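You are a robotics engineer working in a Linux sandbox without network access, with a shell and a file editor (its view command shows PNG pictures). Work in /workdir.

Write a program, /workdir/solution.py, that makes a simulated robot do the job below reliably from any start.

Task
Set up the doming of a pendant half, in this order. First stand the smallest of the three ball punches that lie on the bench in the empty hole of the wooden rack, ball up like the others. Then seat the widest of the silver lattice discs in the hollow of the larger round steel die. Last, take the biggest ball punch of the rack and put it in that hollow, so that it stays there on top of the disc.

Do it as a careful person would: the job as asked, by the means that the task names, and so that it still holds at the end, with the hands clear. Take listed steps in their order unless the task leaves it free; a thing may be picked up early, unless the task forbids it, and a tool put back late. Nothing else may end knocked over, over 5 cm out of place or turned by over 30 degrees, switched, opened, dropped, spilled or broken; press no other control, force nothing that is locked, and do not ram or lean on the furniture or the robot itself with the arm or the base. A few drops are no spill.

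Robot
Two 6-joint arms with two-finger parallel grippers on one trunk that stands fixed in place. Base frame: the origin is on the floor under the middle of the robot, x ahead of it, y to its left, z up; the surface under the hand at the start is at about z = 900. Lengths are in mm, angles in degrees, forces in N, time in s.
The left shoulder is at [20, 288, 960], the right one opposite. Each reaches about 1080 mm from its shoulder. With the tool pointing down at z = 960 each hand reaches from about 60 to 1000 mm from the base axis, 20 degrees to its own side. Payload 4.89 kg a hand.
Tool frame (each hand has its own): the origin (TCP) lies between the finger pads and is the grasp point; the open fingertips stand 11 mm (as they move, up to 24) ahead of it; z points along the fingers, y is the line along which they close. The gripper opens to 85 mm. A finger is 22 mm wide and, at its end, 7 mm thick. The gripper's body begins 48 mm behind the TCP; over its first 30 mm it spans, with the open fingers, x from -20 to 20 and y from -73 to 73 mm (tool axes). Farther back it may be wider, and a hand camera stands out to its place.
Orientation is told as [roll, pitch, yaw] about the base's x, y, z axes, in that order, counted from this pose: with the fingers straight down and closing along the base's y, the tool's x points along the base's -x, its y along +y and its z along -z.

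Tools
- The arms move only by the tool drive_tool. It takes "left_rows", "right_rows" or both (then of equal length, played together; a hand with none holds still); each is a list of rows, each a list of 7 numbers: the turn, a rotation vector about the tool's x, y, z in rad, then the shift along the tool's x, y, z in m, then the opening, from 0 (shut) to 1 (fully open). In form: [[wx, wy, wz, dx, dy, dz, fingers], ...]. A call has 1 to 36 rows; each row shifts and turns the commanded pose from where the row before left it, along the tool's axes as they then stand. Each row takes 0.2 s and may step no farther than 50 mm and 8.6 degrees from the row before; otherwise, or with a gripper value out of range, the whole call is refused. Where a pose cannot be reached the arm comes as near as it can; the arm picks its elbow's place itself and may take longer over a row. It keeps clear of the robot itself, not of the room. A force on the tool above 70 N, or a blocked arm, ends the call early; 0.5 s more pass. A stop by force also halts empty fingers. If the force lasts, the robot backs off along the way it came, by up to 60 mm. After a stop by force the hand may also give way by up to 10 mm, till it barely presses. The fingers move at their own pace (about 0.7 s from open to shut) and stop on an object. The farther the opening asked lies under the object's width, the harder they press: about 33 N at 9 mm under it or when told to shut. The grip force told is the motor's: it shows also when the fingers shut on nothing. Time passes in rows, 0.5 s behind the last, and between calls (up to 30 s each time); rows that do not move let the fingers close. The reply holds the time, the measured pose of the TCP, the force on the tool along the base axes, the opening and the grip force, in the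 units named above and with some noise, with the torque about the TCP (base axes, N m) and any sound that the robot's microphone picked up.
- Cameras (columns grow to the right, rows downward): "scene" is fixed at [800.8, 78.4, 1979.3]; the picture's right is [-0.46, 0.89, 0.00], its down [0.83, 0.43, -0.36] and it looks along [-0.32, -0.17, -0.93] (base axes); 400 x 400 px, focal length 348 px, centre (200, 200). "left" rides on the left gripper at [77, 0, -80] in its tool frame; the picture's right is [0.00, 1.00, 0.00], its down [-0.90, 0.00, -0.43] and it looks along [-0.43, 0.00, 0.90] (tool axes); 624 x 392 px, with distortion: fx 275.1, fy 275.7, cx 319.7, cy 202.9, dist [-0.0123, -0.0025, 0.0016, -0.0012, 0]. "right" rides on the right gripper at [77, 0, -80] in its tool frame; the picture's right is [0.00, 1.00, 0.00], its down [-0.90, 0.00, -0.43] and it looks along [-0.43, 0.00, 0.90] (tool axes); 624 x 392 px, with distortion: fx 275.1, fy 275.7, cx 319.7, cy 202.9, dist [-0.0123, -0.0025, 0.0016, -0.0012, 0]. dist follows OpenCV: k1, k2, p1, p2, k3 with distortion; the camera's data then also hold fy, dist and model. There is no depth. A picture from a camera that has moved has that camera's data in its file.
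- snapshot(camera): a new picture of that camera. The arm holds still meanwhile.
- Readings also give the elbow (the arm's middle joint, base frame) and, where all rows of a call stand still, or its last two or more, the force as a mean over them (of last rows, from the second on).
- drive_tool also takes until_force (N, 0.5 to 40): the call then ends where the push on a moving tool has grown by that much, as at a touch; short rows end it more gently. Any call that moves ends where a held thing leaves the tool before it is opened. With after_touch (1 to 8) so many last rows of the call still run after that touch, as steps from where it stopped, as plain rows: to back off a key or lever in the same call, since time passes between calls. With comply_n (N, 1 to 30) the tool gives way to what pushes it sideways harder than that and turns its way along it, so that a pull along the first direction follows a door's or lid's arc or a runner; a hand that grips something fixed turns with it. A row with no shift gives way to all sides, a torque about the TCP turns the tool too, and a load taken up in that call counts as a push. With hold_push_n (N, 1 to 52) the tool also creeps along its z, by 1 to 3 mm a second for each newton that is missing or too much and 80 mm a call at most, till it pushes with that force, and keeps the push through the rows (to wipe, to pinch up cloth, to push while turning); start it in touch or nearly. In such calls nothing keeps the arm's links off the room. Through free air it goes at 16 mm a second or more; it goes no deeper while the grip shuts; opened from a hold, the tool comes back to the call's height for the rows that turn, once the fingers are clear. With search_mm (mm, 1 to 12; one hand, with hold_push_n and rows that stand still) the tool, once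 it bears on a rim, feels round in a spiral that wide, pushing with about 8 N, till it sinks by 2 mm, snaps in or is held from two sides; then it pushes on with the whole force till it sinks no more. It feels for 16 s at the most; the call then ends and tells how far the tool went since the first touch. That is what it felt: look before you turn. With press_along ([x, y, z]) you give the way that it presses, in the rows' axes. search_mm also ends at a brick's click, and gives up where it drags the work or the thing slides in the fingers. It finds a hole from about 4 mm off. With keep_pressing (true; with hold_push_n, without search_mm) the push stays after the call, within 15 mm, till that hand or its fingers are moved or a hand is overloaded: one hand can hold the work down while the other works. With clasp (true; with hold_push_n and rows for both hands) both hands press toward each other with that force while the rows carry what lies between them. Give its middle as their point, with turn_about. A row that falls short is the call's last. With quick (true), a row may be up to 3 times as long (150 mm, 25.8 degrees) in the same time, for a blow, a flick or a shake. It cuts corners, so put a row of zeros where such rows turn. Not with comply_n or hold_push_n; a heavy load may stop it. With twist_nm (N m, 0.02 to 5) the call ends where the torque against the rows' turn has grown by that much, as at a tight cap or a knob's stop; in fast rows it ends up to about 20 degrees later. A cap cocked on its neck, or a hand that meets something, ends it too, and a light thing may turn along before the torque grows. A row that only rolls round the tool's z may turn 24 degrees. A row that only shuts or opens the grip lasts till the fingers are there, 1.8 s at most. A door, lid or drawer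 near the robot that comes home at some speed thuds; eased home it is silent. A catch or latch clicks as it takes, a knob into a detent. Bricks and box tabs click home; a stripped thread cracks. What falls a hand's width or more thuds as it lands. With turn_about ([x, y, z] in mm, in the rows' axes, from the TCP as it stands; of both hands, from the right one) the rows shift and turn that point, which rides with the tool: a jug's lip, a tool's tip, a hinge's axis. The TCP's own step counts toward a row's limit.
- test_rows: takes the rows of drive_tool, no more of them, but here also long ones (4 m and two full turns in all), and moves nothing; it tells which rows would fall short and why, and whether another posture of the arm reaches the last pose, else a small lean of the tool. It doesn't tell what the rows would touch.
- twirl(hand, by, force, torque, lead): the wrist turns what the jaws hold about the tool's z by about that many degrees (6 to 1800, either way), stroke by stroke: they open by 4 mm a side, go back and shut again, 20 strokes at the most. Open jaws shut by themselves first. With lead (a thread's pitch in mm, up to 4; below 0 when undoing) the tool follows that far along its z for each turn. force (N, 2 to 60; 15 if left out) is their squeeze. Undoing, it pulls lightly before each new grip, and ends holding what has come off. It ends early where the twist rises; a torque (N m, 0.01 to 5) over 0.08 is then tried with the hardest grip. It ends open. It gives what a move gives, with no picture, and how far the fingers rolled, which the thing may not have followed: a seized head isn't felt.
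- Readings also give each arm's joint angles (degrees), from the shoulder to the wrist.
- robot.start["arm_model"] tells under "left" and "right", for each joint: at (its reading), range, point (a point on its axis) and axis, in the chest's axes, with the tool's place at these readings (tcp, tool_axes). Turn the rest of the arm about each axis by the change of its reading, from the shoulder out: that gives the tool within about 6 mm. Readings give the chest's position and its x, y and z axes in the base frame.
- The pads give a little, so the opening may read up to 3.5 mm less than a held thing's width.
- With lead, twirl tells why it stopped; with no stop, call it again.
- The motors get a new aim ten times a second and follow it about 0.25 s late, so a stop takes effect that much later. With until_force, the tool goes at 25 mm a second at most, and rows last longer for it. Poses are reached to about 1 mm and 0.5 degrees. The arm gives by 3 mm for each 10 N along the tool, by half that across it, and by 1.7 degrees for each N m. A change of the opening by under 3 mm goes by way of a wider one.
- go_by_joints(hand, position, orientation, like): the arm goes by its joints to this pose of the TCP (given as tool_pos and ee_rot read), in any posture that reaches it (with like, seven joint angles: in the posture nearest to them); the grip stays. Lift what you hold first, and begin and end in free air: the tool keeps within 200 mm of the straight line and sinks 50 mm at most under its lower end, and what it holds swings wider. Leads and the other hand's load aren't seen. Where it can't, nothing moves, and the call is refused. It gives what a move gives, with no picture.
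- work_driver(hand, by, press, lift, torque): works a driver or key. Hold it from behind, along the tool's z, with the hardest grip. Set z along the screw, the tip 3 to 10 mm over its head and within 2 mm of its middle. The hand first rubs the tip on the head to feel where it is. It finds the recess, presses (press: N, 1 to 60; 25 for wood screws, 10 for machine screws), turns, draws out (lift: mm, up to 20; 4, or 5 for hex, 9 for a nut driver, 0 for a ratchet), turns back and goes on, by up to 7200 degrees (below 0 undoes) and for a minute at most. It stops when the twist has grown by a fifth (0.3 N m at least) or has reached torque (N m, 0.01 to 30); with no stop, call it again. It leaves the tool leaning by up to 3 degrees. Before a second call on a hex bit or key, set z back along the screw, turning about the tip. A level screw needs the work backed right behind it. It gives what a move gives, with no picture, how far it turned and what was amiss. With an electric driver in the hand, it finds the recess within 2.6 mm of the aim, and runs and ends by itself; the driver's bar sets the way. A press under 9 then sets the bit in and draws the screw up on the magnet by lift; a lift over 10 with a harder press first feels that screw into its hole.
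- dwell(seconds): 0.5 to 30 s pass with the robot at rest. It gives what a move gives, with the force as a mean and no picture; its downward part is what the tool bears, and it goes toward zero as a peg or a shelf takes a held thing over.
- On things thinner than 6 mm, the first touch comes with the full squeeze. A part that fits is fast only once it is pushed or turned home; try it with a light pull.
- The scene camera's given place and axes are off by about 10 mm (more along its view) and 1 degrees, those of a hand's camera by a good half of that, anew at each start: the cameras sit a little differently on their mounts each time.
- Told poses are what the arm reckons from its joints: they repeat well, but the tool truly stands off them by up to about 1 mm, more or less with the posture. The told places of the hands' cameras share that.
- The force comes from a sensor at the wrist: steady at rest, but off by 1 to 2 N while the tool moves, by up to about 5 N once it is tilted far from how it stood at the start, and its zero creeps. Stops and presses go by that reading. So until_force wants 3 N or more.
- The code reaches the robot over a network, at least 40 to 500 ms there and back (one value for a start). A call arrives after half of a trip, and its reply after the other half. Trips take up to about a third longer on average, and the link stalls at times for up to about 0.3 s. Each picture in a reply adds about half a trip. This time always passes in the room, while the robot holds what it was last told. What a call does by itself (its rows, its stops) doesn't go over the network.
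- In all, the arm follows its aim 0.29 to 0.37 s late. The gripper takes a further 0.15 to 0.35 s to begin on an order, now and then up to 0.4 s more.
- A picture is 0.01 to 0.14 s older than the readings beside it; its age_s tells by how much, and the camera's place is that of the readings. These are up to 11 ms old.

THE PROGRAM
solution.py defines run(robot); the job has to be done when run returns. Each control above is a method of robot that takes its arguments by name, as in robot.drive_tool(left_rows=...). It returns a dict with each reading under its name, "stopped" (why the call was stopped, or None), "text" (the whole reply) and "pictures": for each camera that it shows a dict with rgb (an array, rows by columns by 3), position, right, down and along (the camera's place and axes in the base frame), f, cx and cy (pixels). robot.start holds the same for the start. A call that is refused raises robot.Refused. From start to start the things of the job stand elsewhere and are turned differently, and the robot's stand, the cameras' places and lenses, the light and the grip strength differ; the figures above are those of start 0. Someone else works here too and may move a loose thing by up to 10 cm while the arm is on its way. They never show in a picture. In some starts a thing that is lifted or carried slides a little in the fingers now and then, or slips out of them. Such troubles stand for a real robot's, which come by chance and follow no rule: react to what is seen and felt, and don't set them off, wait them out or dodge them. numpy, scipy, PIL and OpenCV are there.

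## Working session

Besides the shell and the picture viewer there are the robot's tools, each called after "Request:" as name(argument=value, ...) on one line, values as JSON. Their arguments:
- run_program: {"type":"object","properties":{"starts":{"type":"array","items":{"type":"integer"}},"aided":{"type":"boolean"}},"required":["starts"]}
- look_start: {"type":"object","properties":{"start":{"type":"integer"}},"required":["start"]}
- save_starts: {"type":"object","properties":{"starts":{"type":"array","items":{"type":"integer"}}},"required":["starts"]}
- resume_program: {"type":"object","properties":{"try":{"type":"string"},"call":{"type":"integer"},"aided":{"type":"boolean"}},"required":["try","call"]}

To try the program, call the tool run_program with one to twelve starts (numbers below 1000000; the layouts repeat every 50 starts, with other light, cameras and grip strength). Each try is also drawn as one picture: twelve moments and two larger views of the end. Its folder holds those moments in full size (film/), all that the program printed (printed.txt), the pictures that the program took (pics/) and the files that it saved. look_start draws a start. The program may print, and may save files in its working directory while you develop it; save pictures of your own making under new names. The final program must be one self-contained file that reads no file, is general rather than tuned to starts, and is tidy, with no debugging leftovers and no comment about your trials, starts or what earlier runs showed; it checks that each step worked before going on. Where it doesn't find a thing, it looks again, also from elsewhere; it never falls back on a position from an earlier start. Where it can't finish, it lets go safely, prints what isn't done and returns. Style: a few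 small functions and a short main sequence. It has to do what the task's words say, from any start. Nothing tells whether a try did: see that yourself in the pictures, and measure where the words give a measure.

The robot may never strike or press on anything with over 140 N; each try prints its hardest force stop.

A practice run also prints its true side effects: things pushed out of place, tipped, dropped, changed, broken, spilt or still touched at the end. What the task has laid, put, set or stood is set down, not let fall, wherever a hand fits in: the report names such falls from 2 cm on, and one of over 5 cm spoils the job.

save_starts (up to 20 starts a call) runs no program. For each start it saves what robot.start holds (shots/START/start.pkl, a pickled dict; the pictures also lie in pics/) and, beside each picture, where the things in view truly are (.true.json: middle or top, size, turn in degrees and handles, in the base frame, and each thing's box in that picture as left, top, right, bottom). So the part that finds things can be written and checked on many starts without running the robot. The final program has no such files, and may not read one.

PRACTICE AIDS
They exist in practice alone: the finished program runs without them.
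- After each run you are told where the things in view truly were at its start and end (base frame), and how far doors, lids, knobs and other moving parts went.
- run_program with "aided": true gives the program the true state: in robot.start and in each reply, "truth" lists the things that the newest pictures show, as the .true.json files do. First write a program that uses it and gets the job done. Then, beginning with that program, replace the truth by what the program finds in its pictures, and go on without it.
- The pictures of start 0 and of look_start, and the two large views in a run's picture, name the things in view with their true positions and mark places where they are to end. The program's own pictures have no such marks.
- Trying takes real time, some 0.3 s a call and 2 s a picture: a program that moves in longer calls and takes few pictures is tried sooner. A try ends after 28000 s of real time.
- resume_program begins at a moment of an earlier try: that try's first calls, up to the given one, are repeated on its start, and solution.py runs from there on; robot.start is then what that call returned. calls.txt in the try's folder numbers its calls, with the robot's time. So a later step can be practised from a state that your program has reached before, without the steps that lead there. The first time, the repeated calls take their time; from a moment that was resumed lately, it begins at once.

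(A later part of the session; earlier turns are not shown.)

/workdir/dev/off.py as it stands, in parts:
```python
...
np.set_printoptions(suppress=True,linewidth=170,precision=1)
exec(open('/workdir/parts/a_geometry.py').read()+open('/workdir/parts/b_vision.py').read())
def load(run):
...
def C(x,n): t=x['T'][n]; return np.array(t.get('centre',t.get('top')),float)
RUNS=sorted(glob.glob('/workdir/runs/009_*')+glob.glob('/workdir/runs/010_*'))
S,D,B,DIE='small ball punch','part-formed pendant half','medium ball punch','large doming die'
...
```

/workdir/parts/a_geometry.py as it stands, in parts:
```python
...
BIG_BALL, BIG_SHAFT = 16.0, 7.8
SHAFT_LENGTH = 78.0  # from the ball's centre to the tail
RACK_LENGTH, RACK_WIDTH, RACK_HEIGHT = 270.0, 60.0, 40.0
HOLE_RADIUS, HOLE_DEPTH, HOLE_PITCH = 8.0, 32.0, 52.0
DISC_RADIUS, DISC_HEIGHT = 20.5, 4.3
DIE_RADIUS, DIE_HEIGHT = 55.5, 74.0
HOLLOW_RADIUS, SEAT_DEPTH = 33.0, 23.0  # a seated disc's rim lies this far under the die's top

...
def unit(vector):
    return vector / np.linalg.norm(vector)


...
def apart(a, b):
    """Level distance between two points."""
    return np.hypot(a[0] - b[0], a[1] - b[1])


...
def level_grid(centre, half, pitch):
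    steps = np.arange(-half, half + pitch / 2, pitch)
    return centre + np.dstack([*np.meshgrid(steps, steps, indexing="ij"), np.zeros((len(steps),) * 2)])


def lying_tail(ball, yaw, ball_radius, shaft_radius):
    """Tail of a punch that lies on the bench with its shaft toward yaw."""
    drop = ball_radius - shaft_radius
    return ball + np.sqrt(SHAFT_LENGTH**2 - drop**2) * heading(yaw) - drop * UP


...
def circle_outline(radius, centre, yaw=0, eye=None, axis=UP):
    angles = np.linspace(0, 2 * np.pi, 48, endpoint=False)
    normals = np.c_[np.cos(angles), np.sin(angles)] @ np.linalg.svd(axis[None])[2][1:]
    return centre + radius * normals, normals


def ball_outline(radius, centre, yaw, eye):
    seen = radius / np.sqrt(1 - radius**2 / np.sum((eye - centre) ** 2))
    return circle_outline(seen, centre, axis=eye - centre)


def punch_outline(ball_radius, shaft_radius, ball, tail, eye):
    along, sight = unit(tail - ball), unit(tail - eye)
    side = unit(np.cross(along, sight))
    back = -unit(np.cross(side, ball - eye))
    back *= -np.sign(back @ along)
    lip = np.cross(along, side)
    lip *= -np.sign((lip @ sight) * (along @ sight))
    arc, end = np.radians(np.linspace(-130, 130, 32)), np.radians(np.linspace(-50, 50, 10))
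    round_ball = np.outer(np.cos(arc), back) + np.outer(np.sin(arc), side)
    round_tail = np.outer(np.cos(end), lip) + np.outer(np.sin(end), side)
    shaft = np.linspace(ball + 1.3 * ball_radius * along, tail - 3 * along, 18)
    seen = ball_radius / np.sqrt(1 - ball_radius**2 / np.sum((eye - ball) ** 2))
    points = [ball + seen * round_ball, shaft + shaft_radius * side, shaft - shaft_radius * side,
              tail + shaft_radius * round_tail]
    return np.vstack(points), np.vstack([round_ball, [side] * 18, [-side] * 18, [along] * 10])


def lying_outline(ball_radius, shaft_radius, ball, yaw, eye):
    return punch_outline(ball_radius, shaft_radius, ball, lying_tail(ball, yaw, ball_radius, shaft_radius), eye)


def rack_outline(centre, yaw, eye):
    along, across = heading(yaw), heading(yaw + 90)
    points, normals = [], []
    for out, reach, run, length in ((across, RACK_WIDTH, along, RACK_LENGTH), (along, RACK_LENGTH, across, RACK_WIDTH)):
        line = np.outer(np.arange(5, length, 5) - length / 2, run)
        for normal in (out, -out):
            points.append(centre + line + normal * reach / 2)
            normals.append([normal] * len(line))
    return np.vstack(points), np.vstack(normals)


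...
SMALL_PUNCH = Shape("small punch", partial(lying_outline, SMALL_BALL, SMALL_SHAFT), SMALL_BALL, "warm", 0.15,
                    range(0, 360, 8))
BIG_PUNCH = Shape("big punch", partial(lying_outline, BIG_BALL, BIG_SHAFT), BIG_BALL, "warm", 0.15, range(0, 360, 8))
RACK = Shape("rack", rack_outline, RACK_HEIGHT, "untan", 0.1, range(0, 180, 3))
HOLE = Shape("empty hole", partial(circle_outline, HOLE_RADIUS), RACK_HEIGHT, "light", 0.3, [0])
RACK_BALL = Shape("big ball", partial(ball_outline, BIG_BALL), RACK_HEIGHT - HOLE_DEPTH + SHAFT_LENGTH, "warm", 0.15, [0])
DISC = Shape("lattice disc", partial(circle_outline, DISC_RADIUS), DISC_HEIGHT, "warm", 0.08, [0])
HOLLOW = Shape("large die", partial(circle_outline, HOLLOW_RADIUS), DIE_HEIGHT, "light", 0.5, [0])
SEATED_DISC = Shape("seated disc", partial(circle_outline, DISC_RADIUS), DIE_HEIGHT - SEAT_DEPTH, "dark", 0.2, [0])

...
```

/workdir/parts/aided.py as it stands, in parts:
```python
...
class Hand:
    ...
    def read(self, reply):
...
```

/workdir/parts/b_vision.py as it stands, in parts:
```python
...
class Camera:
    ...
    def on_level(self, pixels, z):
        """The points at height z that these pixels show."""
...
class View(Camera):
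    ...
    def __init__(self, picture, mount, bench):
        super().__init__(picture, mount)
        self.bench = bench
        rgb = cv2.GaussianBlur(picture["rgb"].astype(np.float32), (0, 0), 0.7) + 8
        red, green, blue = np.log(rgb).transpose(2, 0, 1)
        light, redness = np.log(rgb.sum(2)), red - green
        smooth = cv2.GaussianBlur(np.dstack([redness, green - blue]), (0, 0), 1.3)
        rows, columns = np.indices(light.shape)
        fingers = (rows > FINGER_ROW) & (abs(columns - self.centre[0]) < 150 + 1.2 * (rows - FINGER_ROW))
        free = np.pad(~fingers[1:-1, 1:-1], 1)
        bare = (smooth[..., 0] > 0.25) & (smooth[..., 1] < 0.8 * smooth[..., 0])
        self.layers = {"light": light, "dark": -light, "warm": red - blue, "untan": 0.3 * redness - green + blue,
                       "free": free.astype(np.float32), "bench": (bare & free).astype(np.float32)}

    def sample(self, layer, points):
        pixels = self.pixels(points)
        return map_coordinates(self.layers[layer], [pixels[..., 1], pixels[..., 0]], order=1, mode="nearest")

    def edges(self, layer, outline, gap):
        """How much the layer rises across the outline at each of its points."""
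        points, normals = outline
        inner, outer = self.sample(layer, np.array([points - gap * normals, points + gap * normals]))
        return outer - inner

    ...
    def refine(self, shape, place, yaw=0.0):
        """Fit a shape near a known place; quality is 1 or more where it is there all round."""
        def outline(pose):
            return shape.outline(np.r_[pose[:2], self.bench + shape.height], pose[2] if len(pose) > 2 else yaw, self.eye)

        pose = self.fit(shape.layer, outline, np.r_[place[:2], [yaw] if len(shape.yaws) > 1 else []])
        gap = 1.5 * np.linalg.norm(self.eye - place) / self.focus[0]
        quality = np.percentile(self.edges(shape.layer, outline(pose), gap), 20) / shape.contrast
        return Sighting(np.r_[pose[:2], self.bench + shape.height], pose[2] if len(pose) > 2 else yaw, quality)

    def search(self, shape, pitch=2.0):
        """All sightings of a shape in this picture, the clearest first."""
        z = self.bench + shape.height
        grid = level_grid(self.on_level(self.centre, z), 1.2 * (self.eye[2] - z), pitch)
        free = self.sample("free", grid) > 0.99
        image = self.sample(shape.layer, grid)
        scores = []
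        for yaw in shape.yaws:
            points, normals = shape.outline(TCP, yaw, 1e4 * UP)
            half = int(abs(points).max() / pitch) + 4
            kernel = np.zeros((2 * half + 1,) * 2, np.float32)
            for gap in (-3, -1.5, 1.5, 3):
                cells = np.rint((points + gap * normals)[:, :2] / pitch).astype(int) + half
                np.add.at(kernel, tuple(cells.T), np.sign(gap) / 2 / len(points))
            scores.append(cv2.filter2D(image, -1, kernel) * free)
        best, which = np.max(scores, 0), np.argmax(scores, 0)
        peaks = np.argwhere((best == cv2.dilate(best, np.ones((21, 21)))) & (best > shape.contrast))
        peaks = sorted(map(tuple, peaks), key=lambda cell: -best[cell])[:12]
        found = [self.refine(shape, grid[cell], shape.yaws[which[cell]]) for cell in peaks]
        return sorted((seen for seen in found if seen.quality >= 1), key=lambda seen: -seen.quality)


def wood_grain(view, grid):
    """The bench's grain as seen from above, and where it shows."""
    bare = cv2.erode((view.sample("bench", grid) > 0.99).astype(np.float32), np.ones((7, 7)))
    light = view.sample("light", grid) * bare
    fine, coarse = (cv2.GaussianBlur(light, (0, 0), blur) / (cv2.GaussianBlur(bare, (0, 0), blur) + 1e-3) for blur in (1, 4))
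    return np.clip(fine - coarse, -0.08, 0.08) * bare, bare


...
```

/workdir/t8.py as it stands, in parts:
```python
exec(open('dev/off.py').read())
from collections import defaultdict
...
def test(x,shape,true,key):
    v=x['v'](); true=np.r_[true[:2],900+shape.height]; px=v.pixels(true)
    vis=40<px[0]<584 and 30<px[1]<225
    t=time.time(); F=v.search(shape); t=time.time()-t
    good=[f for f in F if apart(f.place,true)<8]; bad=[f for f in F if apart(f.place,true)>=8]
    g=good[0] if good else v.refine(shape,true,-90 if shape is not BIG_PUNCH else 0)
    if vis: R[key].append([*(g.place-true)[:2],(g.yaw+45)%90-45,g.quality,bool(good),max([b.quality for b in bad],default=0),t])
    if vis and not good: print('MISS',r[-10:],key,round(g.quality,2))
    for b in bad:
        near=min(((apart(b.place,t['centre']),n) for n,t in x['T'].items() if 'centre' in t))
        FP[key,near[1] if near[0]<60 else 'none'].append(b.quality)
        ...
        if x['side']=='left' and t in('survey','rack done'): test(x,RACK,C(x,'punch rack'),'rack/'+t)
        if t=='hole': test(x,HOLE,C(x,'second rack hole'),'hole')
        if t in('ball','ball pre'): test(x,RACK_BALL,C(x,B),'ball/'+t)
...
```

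```bash
cd /workdir; python - <<'E'
import re
s=open('parts/a_geometry.py').read()
a=s.index('def ball_outline'); b=s.index('def rack_outline')
s=s[:a]+'''def ball_outline(radius, centre, yaw, eye):
    return circle_outline(GREY * radius, centre, axis=eye - centre)


def punch_outline(ball_radius, shaft_radius, ball, yaw, eye):
    """A punch that lies on the bench with its shaft toward yaw."""
    tail = lying_tail(ball, yaw, ball_radius, shaft_radius)
    along, sight = unit(tail - ball), unit(tail - eye)
    side = unit(np.cross(along, sight))
    back = unit(np.cross(side, eye - ball))
    back *= -np.sign(back @ along)
    lip = np.cross(along, side)
    lip *= -np.sign((lip @ sight) * (along @ sight))
    arc, end = np.radians(np.linspace(-130, 130, 32)), np.radians(np.linspace(-50, 50, 10))
    round_ball = np.outer(np.cos(arc), back) + np.outer(np.sin(arc), side)
    round_tail = np.outer(np.cos(end), lip) + np.outer(np.sin(end), side)
    shaft, flank = np.linspace(ball + 1.3 * ball_radius * along, tail - 3 * along, 18), 0.93 * shaft_radius
    points = [ball + GREY * ball_radius * round_ball, shaft + flank * side, shaft - flank * side, tail + flank * round_tail]
    return np.vstack(points), np.vstack([round_ball, [side] * 18, [-side] * 18, [along] * 10])


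'''+s[b:]
s=s.replace('lying_outline','punch_outline').replace("SHAFT_LENGTH = 78.0","GREY = 0.9  # only this much of a polished ball looks grey; its rim mirrors the wood\nSHAFT_LENGTH = 78.0")
s=s.replace("HOLE_PITCH = 8.0","HOLE_PITCH = 7.2").replace("SEAT_DEPTH = 33.0","SEAT_DEPTH = 31.7").replace("DISC_RADIUS, DISC_HEIGHT = 20.5","DISC_RADIUS, DISC_HEIGHT = 21.0")
open('parts/a_geometry.py','w').write(s)
s=open('parts/b_vision.py').read()
s=s.replace('''gap = 1.5 * np.linalg.norm(self.eye - place) / self.focus[0]
        quality = np.percentile(self.edges(shape.layer, outline(pose), gap), 20) / shape.contrast''','''gap = 0.8 + 1.2 * np.linalg.norm(self.eye - place) / self.focus[0]
        quality = np.clip(self.edges(shape.layer, outline(pose), gap) / shape.contrast, -1, 1).mean()''').replace("seen.quality >= 1","seen.quality >= 0.5")
open('parts/b_vision.py','w').write(s)
s=open('t8.py').read()
s=s.replace("    if vis and not good: print('MISS',r[-10:],key,round(g.quality,2))\n","")
open('t8.py','w').write(s)
E
python t8.py
```

```text
small/survey 16 found 16 mean [-0.07 -0.45 -0.08] max [1.04 1.71 0.57] q min/med 1.0 1.0 false 0.93 t 1.0
rack/survey 6 found 5 mean [-1.6  -0.51 -0.09] max [4.31 2.44 0.27] q min/med 0.42 0.62 false 0.51 t 0.5
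small/small 16 found 16 mean [ 0.3   0.66 -0.3 ] max [1.36 1.58 0.74] q min/med 1.0 1.0 false 0.9 t 0.3
hole 16 found 16 mean [-0.03  0.39  0.  ] max [1.17 1.42 0.  ] q min/med 1.0 1.0 false 0.91 t 0.1
rack/rack done 16 found 16 mean [-0.01 -0.26  0.07] max [1.16 2.59 0.59] q min/med 0.85 0.94 false 0.88 t 0.4
disc/survey 22 found 22 mean [-0.04  0.51  0.  ] max [0.9 1.7 0. ] q min/med 1.0 1.0 false 1.0 t 0.2
die/die 16 found 16 mean [-0.44 -0.04  0.  ] max [1.25 1.07 0.  ] q min/med 1.0 1.0 false 0.0 t 0.0
disc/disc 36 found 36 mean [0.09 0.52 0.  ] max [1.26 1.42 0.  ] q min/med 1.0 1.0 false 0.96 t 0.1
disc/disc pre 18 found 18 mean [0.13 0.25 0.  ] max [1.48 1.35 0.  ] q min/med 1.0 1.0 false 1.0 t 0.0
die/disc over 16 found 16 mean [-0.26 -0.2   0.  ] max [1.34 1.09 0.  ] q min/med 0.85 0.98 false 0.0 t 0.0
die/disc done 16 found 16 mean [-0.41 -0.07  0.  ] max [1.44 1.09 0.  ] q min/med 0.97 1.0 false 0.0 t 0.0
seated 8 found 8 mean [1.07 1.38 0.  ] max [4.56 5.16 0.  ] q min/med 0.63 0.98 false 0.66 t 0.1
ball/ball 16 found 16 mean [0.13 0.29 0.  ] max [1.2 1.6 0. ] q min/med 1.0 1.0 false 0.74 t 0.1
ball/ball pre 9 found 9 mean [-1.08  0.64  0.  ] max [1.58 1.3  0.  ] q min/med 1.0 1.0 false 0.58 t 0.1
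big/big 16 found 16 mean [ 0.13  0.26 -0.2 ] max [1.03 1.32 1.02] q min/med 1.0 1.0 false 0.76 t 0.2
big/big pre 16 found 16 mean [ 0.76  0.35 -0.18] max [2.14 1.25 0.97] q min/med 1.0 1.0 false 0.75 t 0.2
die/big near 16 found 16 mean [-0.4  -0.31  0.  ] max [1.62 1.4  0.  ] q min/med 0.64 0.68 false 0.0 t 0.0
die/end 16 found 16 mean [-0.31  0.    0.  ] max [1.15 1.27 0.  ] q min/med 0.91 0.92 false 0.0 t 0.0
die/survey 4 found 4 mean [-0.4  -0.14  0.  ] max [0.91 0.36 0.  ] q min/med 1.0 1.0 false 0.0 t 0.0
('ball/ball', 'medium doming die') 3 0.74
('ball/ball', 'none') 14 0.66
('ball/ball', 'punch rack') 11 0.62
('ball/ball', 'small ball punch') 15 0.73
('ball/ball pre', 'punch rack') 7 0.55
('ball/ball pre', 'small ball punch') 5 0.59
('big/big', 'small ball punch') 1 0.76
('big/big pre', 'medium ball punch') 6 0.66
('big/big pre', 'small ball punch') 2 0.75
('disc/disc', 'binding wire spool') 12 0.96
('disc/disc', 'chain-nose pliers handle') 1 0.52
('disc/disc', 'hand file') 1 0.69
('disc/disc', 'large doming die') 1 0.52
('disc/disc', 'none') 6 0.68
('disc/disc', 'silver ring') 1 0.72
('disc/disc pre', 'binding wire spool') 2 0.59
('disc/disc pre', 'finished pendant half') 1 1.0
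('disc/disc pre', 'medium doming die') 1 0.62
('disc/disc pre', 'none') 2 0.55
('disc/survey', 'binding wire spool') 42 0.88
('disc/survey', 'blued steel bar') 16 0.76
('disc/survey', 'chain-nose pliers') 3 0.77
('disc/survey', 'finished pendant half') 16 1.0
('disc/survey', 'large ball punch') 1 0.54
('disc/survey', 'large doming die') 3 0.65
('disc/survey', 'largest ball punch') 4 0.58
('disc/survey', 'medium ball punch') 11 0.68
('disc/survey', 'medium doming die') 3 0.86
('disc/survey', 'none') 68 1.0
('disc/survey', 'part-formed pendant half') 2 0.55
('disc/survey', 'punch rack') 1 0.63
('disc/survey', 'silver ring') 1 0.55
('disc/survey', 'small ball punch') 2 0.69
('disc/survey', 'swage block') 23 0.79
('hole', 'medium ball punch') 15 0.88
('hole', 'none') 7 0.66
('hole', 'punch rack') 18 0.72
('hole', 'slim ball punch') 9 0.64
('hole', 'small ball punch') 12 0.91
('hole', 'smallest ball punch') 5 0.67
('rack/rack done', 'slim ball punch') 14 0.88
('rack/survey', 'punch rack') 1 0.51
('seated', 'largest ball punch') 2 0.66
('small/small', 'part-formed pendant half') 3 0.7
('small/small', 'small ball punch') 16 0.9
('small/small pre', 'none') 2 0.51
('small/small pre', 'part-formed pendant half') 1 0.54
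('small/small pre', 'small ball punch') 16 0.89
('small/survey', 'blued steel bar') 2 0.91
('small/survey', 'chain-nose pliers handle') 1 0.64
('small/survey', 'medium ball punch') 1 0.51
('small/survey', 'medium doming die') 5 0.53
('small/survey', 'none') 9 0.65
('small/survey', 'part-formed pendant half') 1 0.72
('small/survey', 'punch rack') 3 0.55
('small/survey', 'slim ball punch') 5 0.69
('small/survey', 'small ball punch') 16 0.93
('small/survey', 'smallest ball punch') 14 0.71
```

```bash
cd /workdir; python - <<'E'
s=open('parts/b_vision.py').read()
s=s.replace('''"dark": -light, ''','''"gloom": -filled, ''').replace('''        self.layers = {''','''        filled = cv2.morphologyEx(light, cv2.MORPH_CLOSE, cv2.getStructuringElement(cv2.MORPH_ELLIPSE, (11, 11)))
        self.layers = {''')
s=s.replace('''def wood_grain(''','''def disc_depth(above, aslant, centre):
    """How far a lattice disc's middle lies under its rim, by parallax; None if it is no lattice."""
    patch = level_grid(centre, DISC_RADIUS, 0.7).reshape(-1, 3)
    patch = patch[np.linalg.norm(patch - centre, axis=1) < DISC_RADIUS - 1]
    outward = np.sum((patch - centre) ** 2, axis=1, keepdims=True) / DISC_RADIUS**2
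    pattern, pixels = above.sample("bars", patch), above.pixels(patch)
    fits = []
    for middle in np.arange(-1, 10):
        for rim in np.arange(-1, 8):
            surface = above.on_level(pixels, above.bench + middle + (rim - middle) * outward)
            fits.append((np.corrcoef(pattern, aslant.sample("bars", surface))[0, 1], rim - middle, middle))
    return max(fits)


def wood_grain(''')
s=s.replace('''"warm": red - blue,''','''"warm": red - blue, "bars": green - cv2.GaussianBlur(green, (0, 0), 2.5),''')
open('parts/b_vision.py','w').write(s)
s=open('parts/a_geometry.py').read()
s=s.replace('"dark", 0.2','"gloom", 0.4')
open('parts/a_geometry.py','w').write(s)
E
cat > t9.py <<'E'
exec(open('dev/off.py').read())
from collections import defaultdict
np.set_printoptions(precision=2)
R=defaultdict(list)
for r in RUNS:
    L=load(r)
    d=[x for x in L if x['tag']=='disc'][-2:]; a,b=d[0]['v'](),d[1]['v']()
    s=a.refine(DISC,C(d[0],D)); out=[np.round(disc_depth(a,b,s.place),2), s.place.dtype and np.round(a.sample('bars',level_grid(s.place,13,0.7)).std(),2)]
    sv=[x for x in L if x['tag']=='survey' and x['side']=='right'][1:3]; b,a=sv[0]['v'](),sv[1]['v']()
    for n in('finished pendant half','binding wire spool'):
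      if n in sv[1]['T']:
        s=a.refine(DISC,C(sv[1],n)); out+=[n[:4],np.round(disc_depth(a,b,s.place),2)]
    print(r[-8:],*out)
    for x in L:
        t=x['tag']
        for tag,shape,n,off,yaw in(('small',SMALL_PUNCH,S,[0,32.4,0],-90),('big',BIG_PUNCH,B,[-31,0,0],0),('rack done',RACK,'punch rack',0,90),('hole',HOLE,'second rack hole',0,0),('ball',RACK_BALL,B,0,0),('disc',DISC,D,0,0),('die',HOLLOW,DIE,0,0),('disc done',SEATED_DISC,D,0,0),('disc done',SEATED_DISC,DIE,0,0)):
            if t==tag:
                if n==D and tag=='disc done' and C(x,D)[2]<905 or n==DIE and tag=='disc done' and C(x,D)[2]>905: continue
                v=x['v'](); P=C(x,n)+off; s=v.refine(shape,P,yaw)
                e=v.edges(shape.layer,shape.outline(s.place,s.yaw,v.eye),0.8+1.2*np.linalg.norm(v.eye-s.place)/275)
                R[tag,n].append([*np.percentile(e,[10,25,50]),apart(s.place,P),s.quality])
for k,a in R.items(): print(k,np.min(a,0),np.median(a,0),np.max(a,0))
E
python t9.py
```

```text
9_start1 [0.86 4.   1.  ] 0.29 fini [ 0.67 -7.    9.  ] bind [-0.02 -4.    9.  ]
9_start2 [0.91 4.   1.  ] 0.25 fini [ 0.57 -8.    8.  ] bind [0.22 3.   4.  ]
9_start3 [0.92 4.   1.  ] 0.14 fini [ 0.52 -9.    9.  ] bind [0.05 6.   1.  ]
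9_start4 [0.86 4.   1.  ] 0.26 fini [ 0.69 -8.    7.  ] bind [ 0.12 -6.    5.  ]
_start13 [0.89 4.   1.  ] 0.2 fini [ 0.57 -5.    8.  ] bind [0.03 5.   2.  ]
_start15 [0.88 3.   2.  ] 0.25 fini [ 0.59 -7.    9.  ] bind [ 0.04 -2.    9.  ]
_start25 [0.89 4.   1.  ] 0.28 fini [ 0.68 -6.    7.  ] bind [ 0.06 -9.    9.  ]
_start34 [0.87 4.   1.  ] 0.19 fini [ 0.66 -8.    8.  ] bind [-0.03 -2.    9.  ]
_start35 [0.85 4.   1.  ] 0.23 fini [ 0.59 -8.    9.  ] bind [ 0.12 -2.    7.  ]
_start38 [0.88 3.   1.  ] 0.16 fini [ 0.51 -6.    9.  ] bind [0.1 6.  1. ]
_start42 [0.89 4.   1.  ] 0.21 fini [ 0.62 -7.    7.  ] bind [ 0.11  0.   -1.  ]
_start44 [0.86 3.   1.  ] 0.18 fini [ 0.68 -6.    8.  ] bind [0.08 2.   3.  ]
0_start5 [0.87 4.   1.  ] 0.21 fini [ 0.66 -8.    8.  ] bind [-0.08  0.   -1.  ]
0_start6 [0.87 3.   2.  ] 0.2 fini [ 0.75 -7.    7.  ] bind [ 0.14 -5.    7.  ]
0_start7 [0.88 3.   2.  ] 0.23 fini [ 0.63 -8.    9.  ] bind [  0.17 -10.     9.  ]
0_start9 [0.87 4.   1.  ] 0.25 fini [ 0.62 -6.    8.  ] bind [-0.06 -2.    9.  ]
('small', 'small ball punch') [0.39 0.42 0.48 0.56 1.  ] [0.43 0.46 0.56 0.95 1.  ] [0.45 0.48 0.59 1.96 1.  ]
('hole', 'second rack hole') [1.34 1.46 1.81 0.14 1.  ] [1.39 1.61 1.97 0.77 1.  ] [1.59 1.7  2.25 1.61 1.  ]
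('rack done', 'punch rack') [0.03 0.1  0.19 0.09 0.86] [0.12 0.18 0.21 0.87 0.94] [0.18 0.21 0.23 2.73 0.97]
('die', 'large doming die') [1.15 1.35 1.56 0.33 1.  ] [1.21 1.47 1.76 0.71 1.  ] [1.28 1.67 2.   1.37 1.  ]
('disc', 'part-formed pendant half') [0.25 0.31 0.38 0.16 1.  ] [0.34 0.41 0.51 0.76 1.  ] [0.52 0.56 0.69 1.49 1.  ]
('disc done', 'part-formed pendant half') [-0.11  0.13  0.7   0.4   0.65] [-0.    0.37  0.93  0.91  0.77] [0.01 0.44 1.   1.56 0.8 ]
('ball', 'medium ball punch') [0.32 0.34 0.36 0.22 1.  ] [0.34 0.36 0.37 0.86 1.  ] [0.35 0.37 0.38 2.02 1.  ]
('big', 'medium ball punch') [0.29 0.33 0.48 0.2  1.  ] [0.32 0.37 0.51 0.69 1.  ] [0.36 0.41 0.58 1.5  1.  ]
('disc done', 'large doming die') [-0.01  0.    0.06  5.29  0.37] [0.01 0.04 0.14 7.76 0.43] [0.02 0.08 0.21 9.5  0.46]
```

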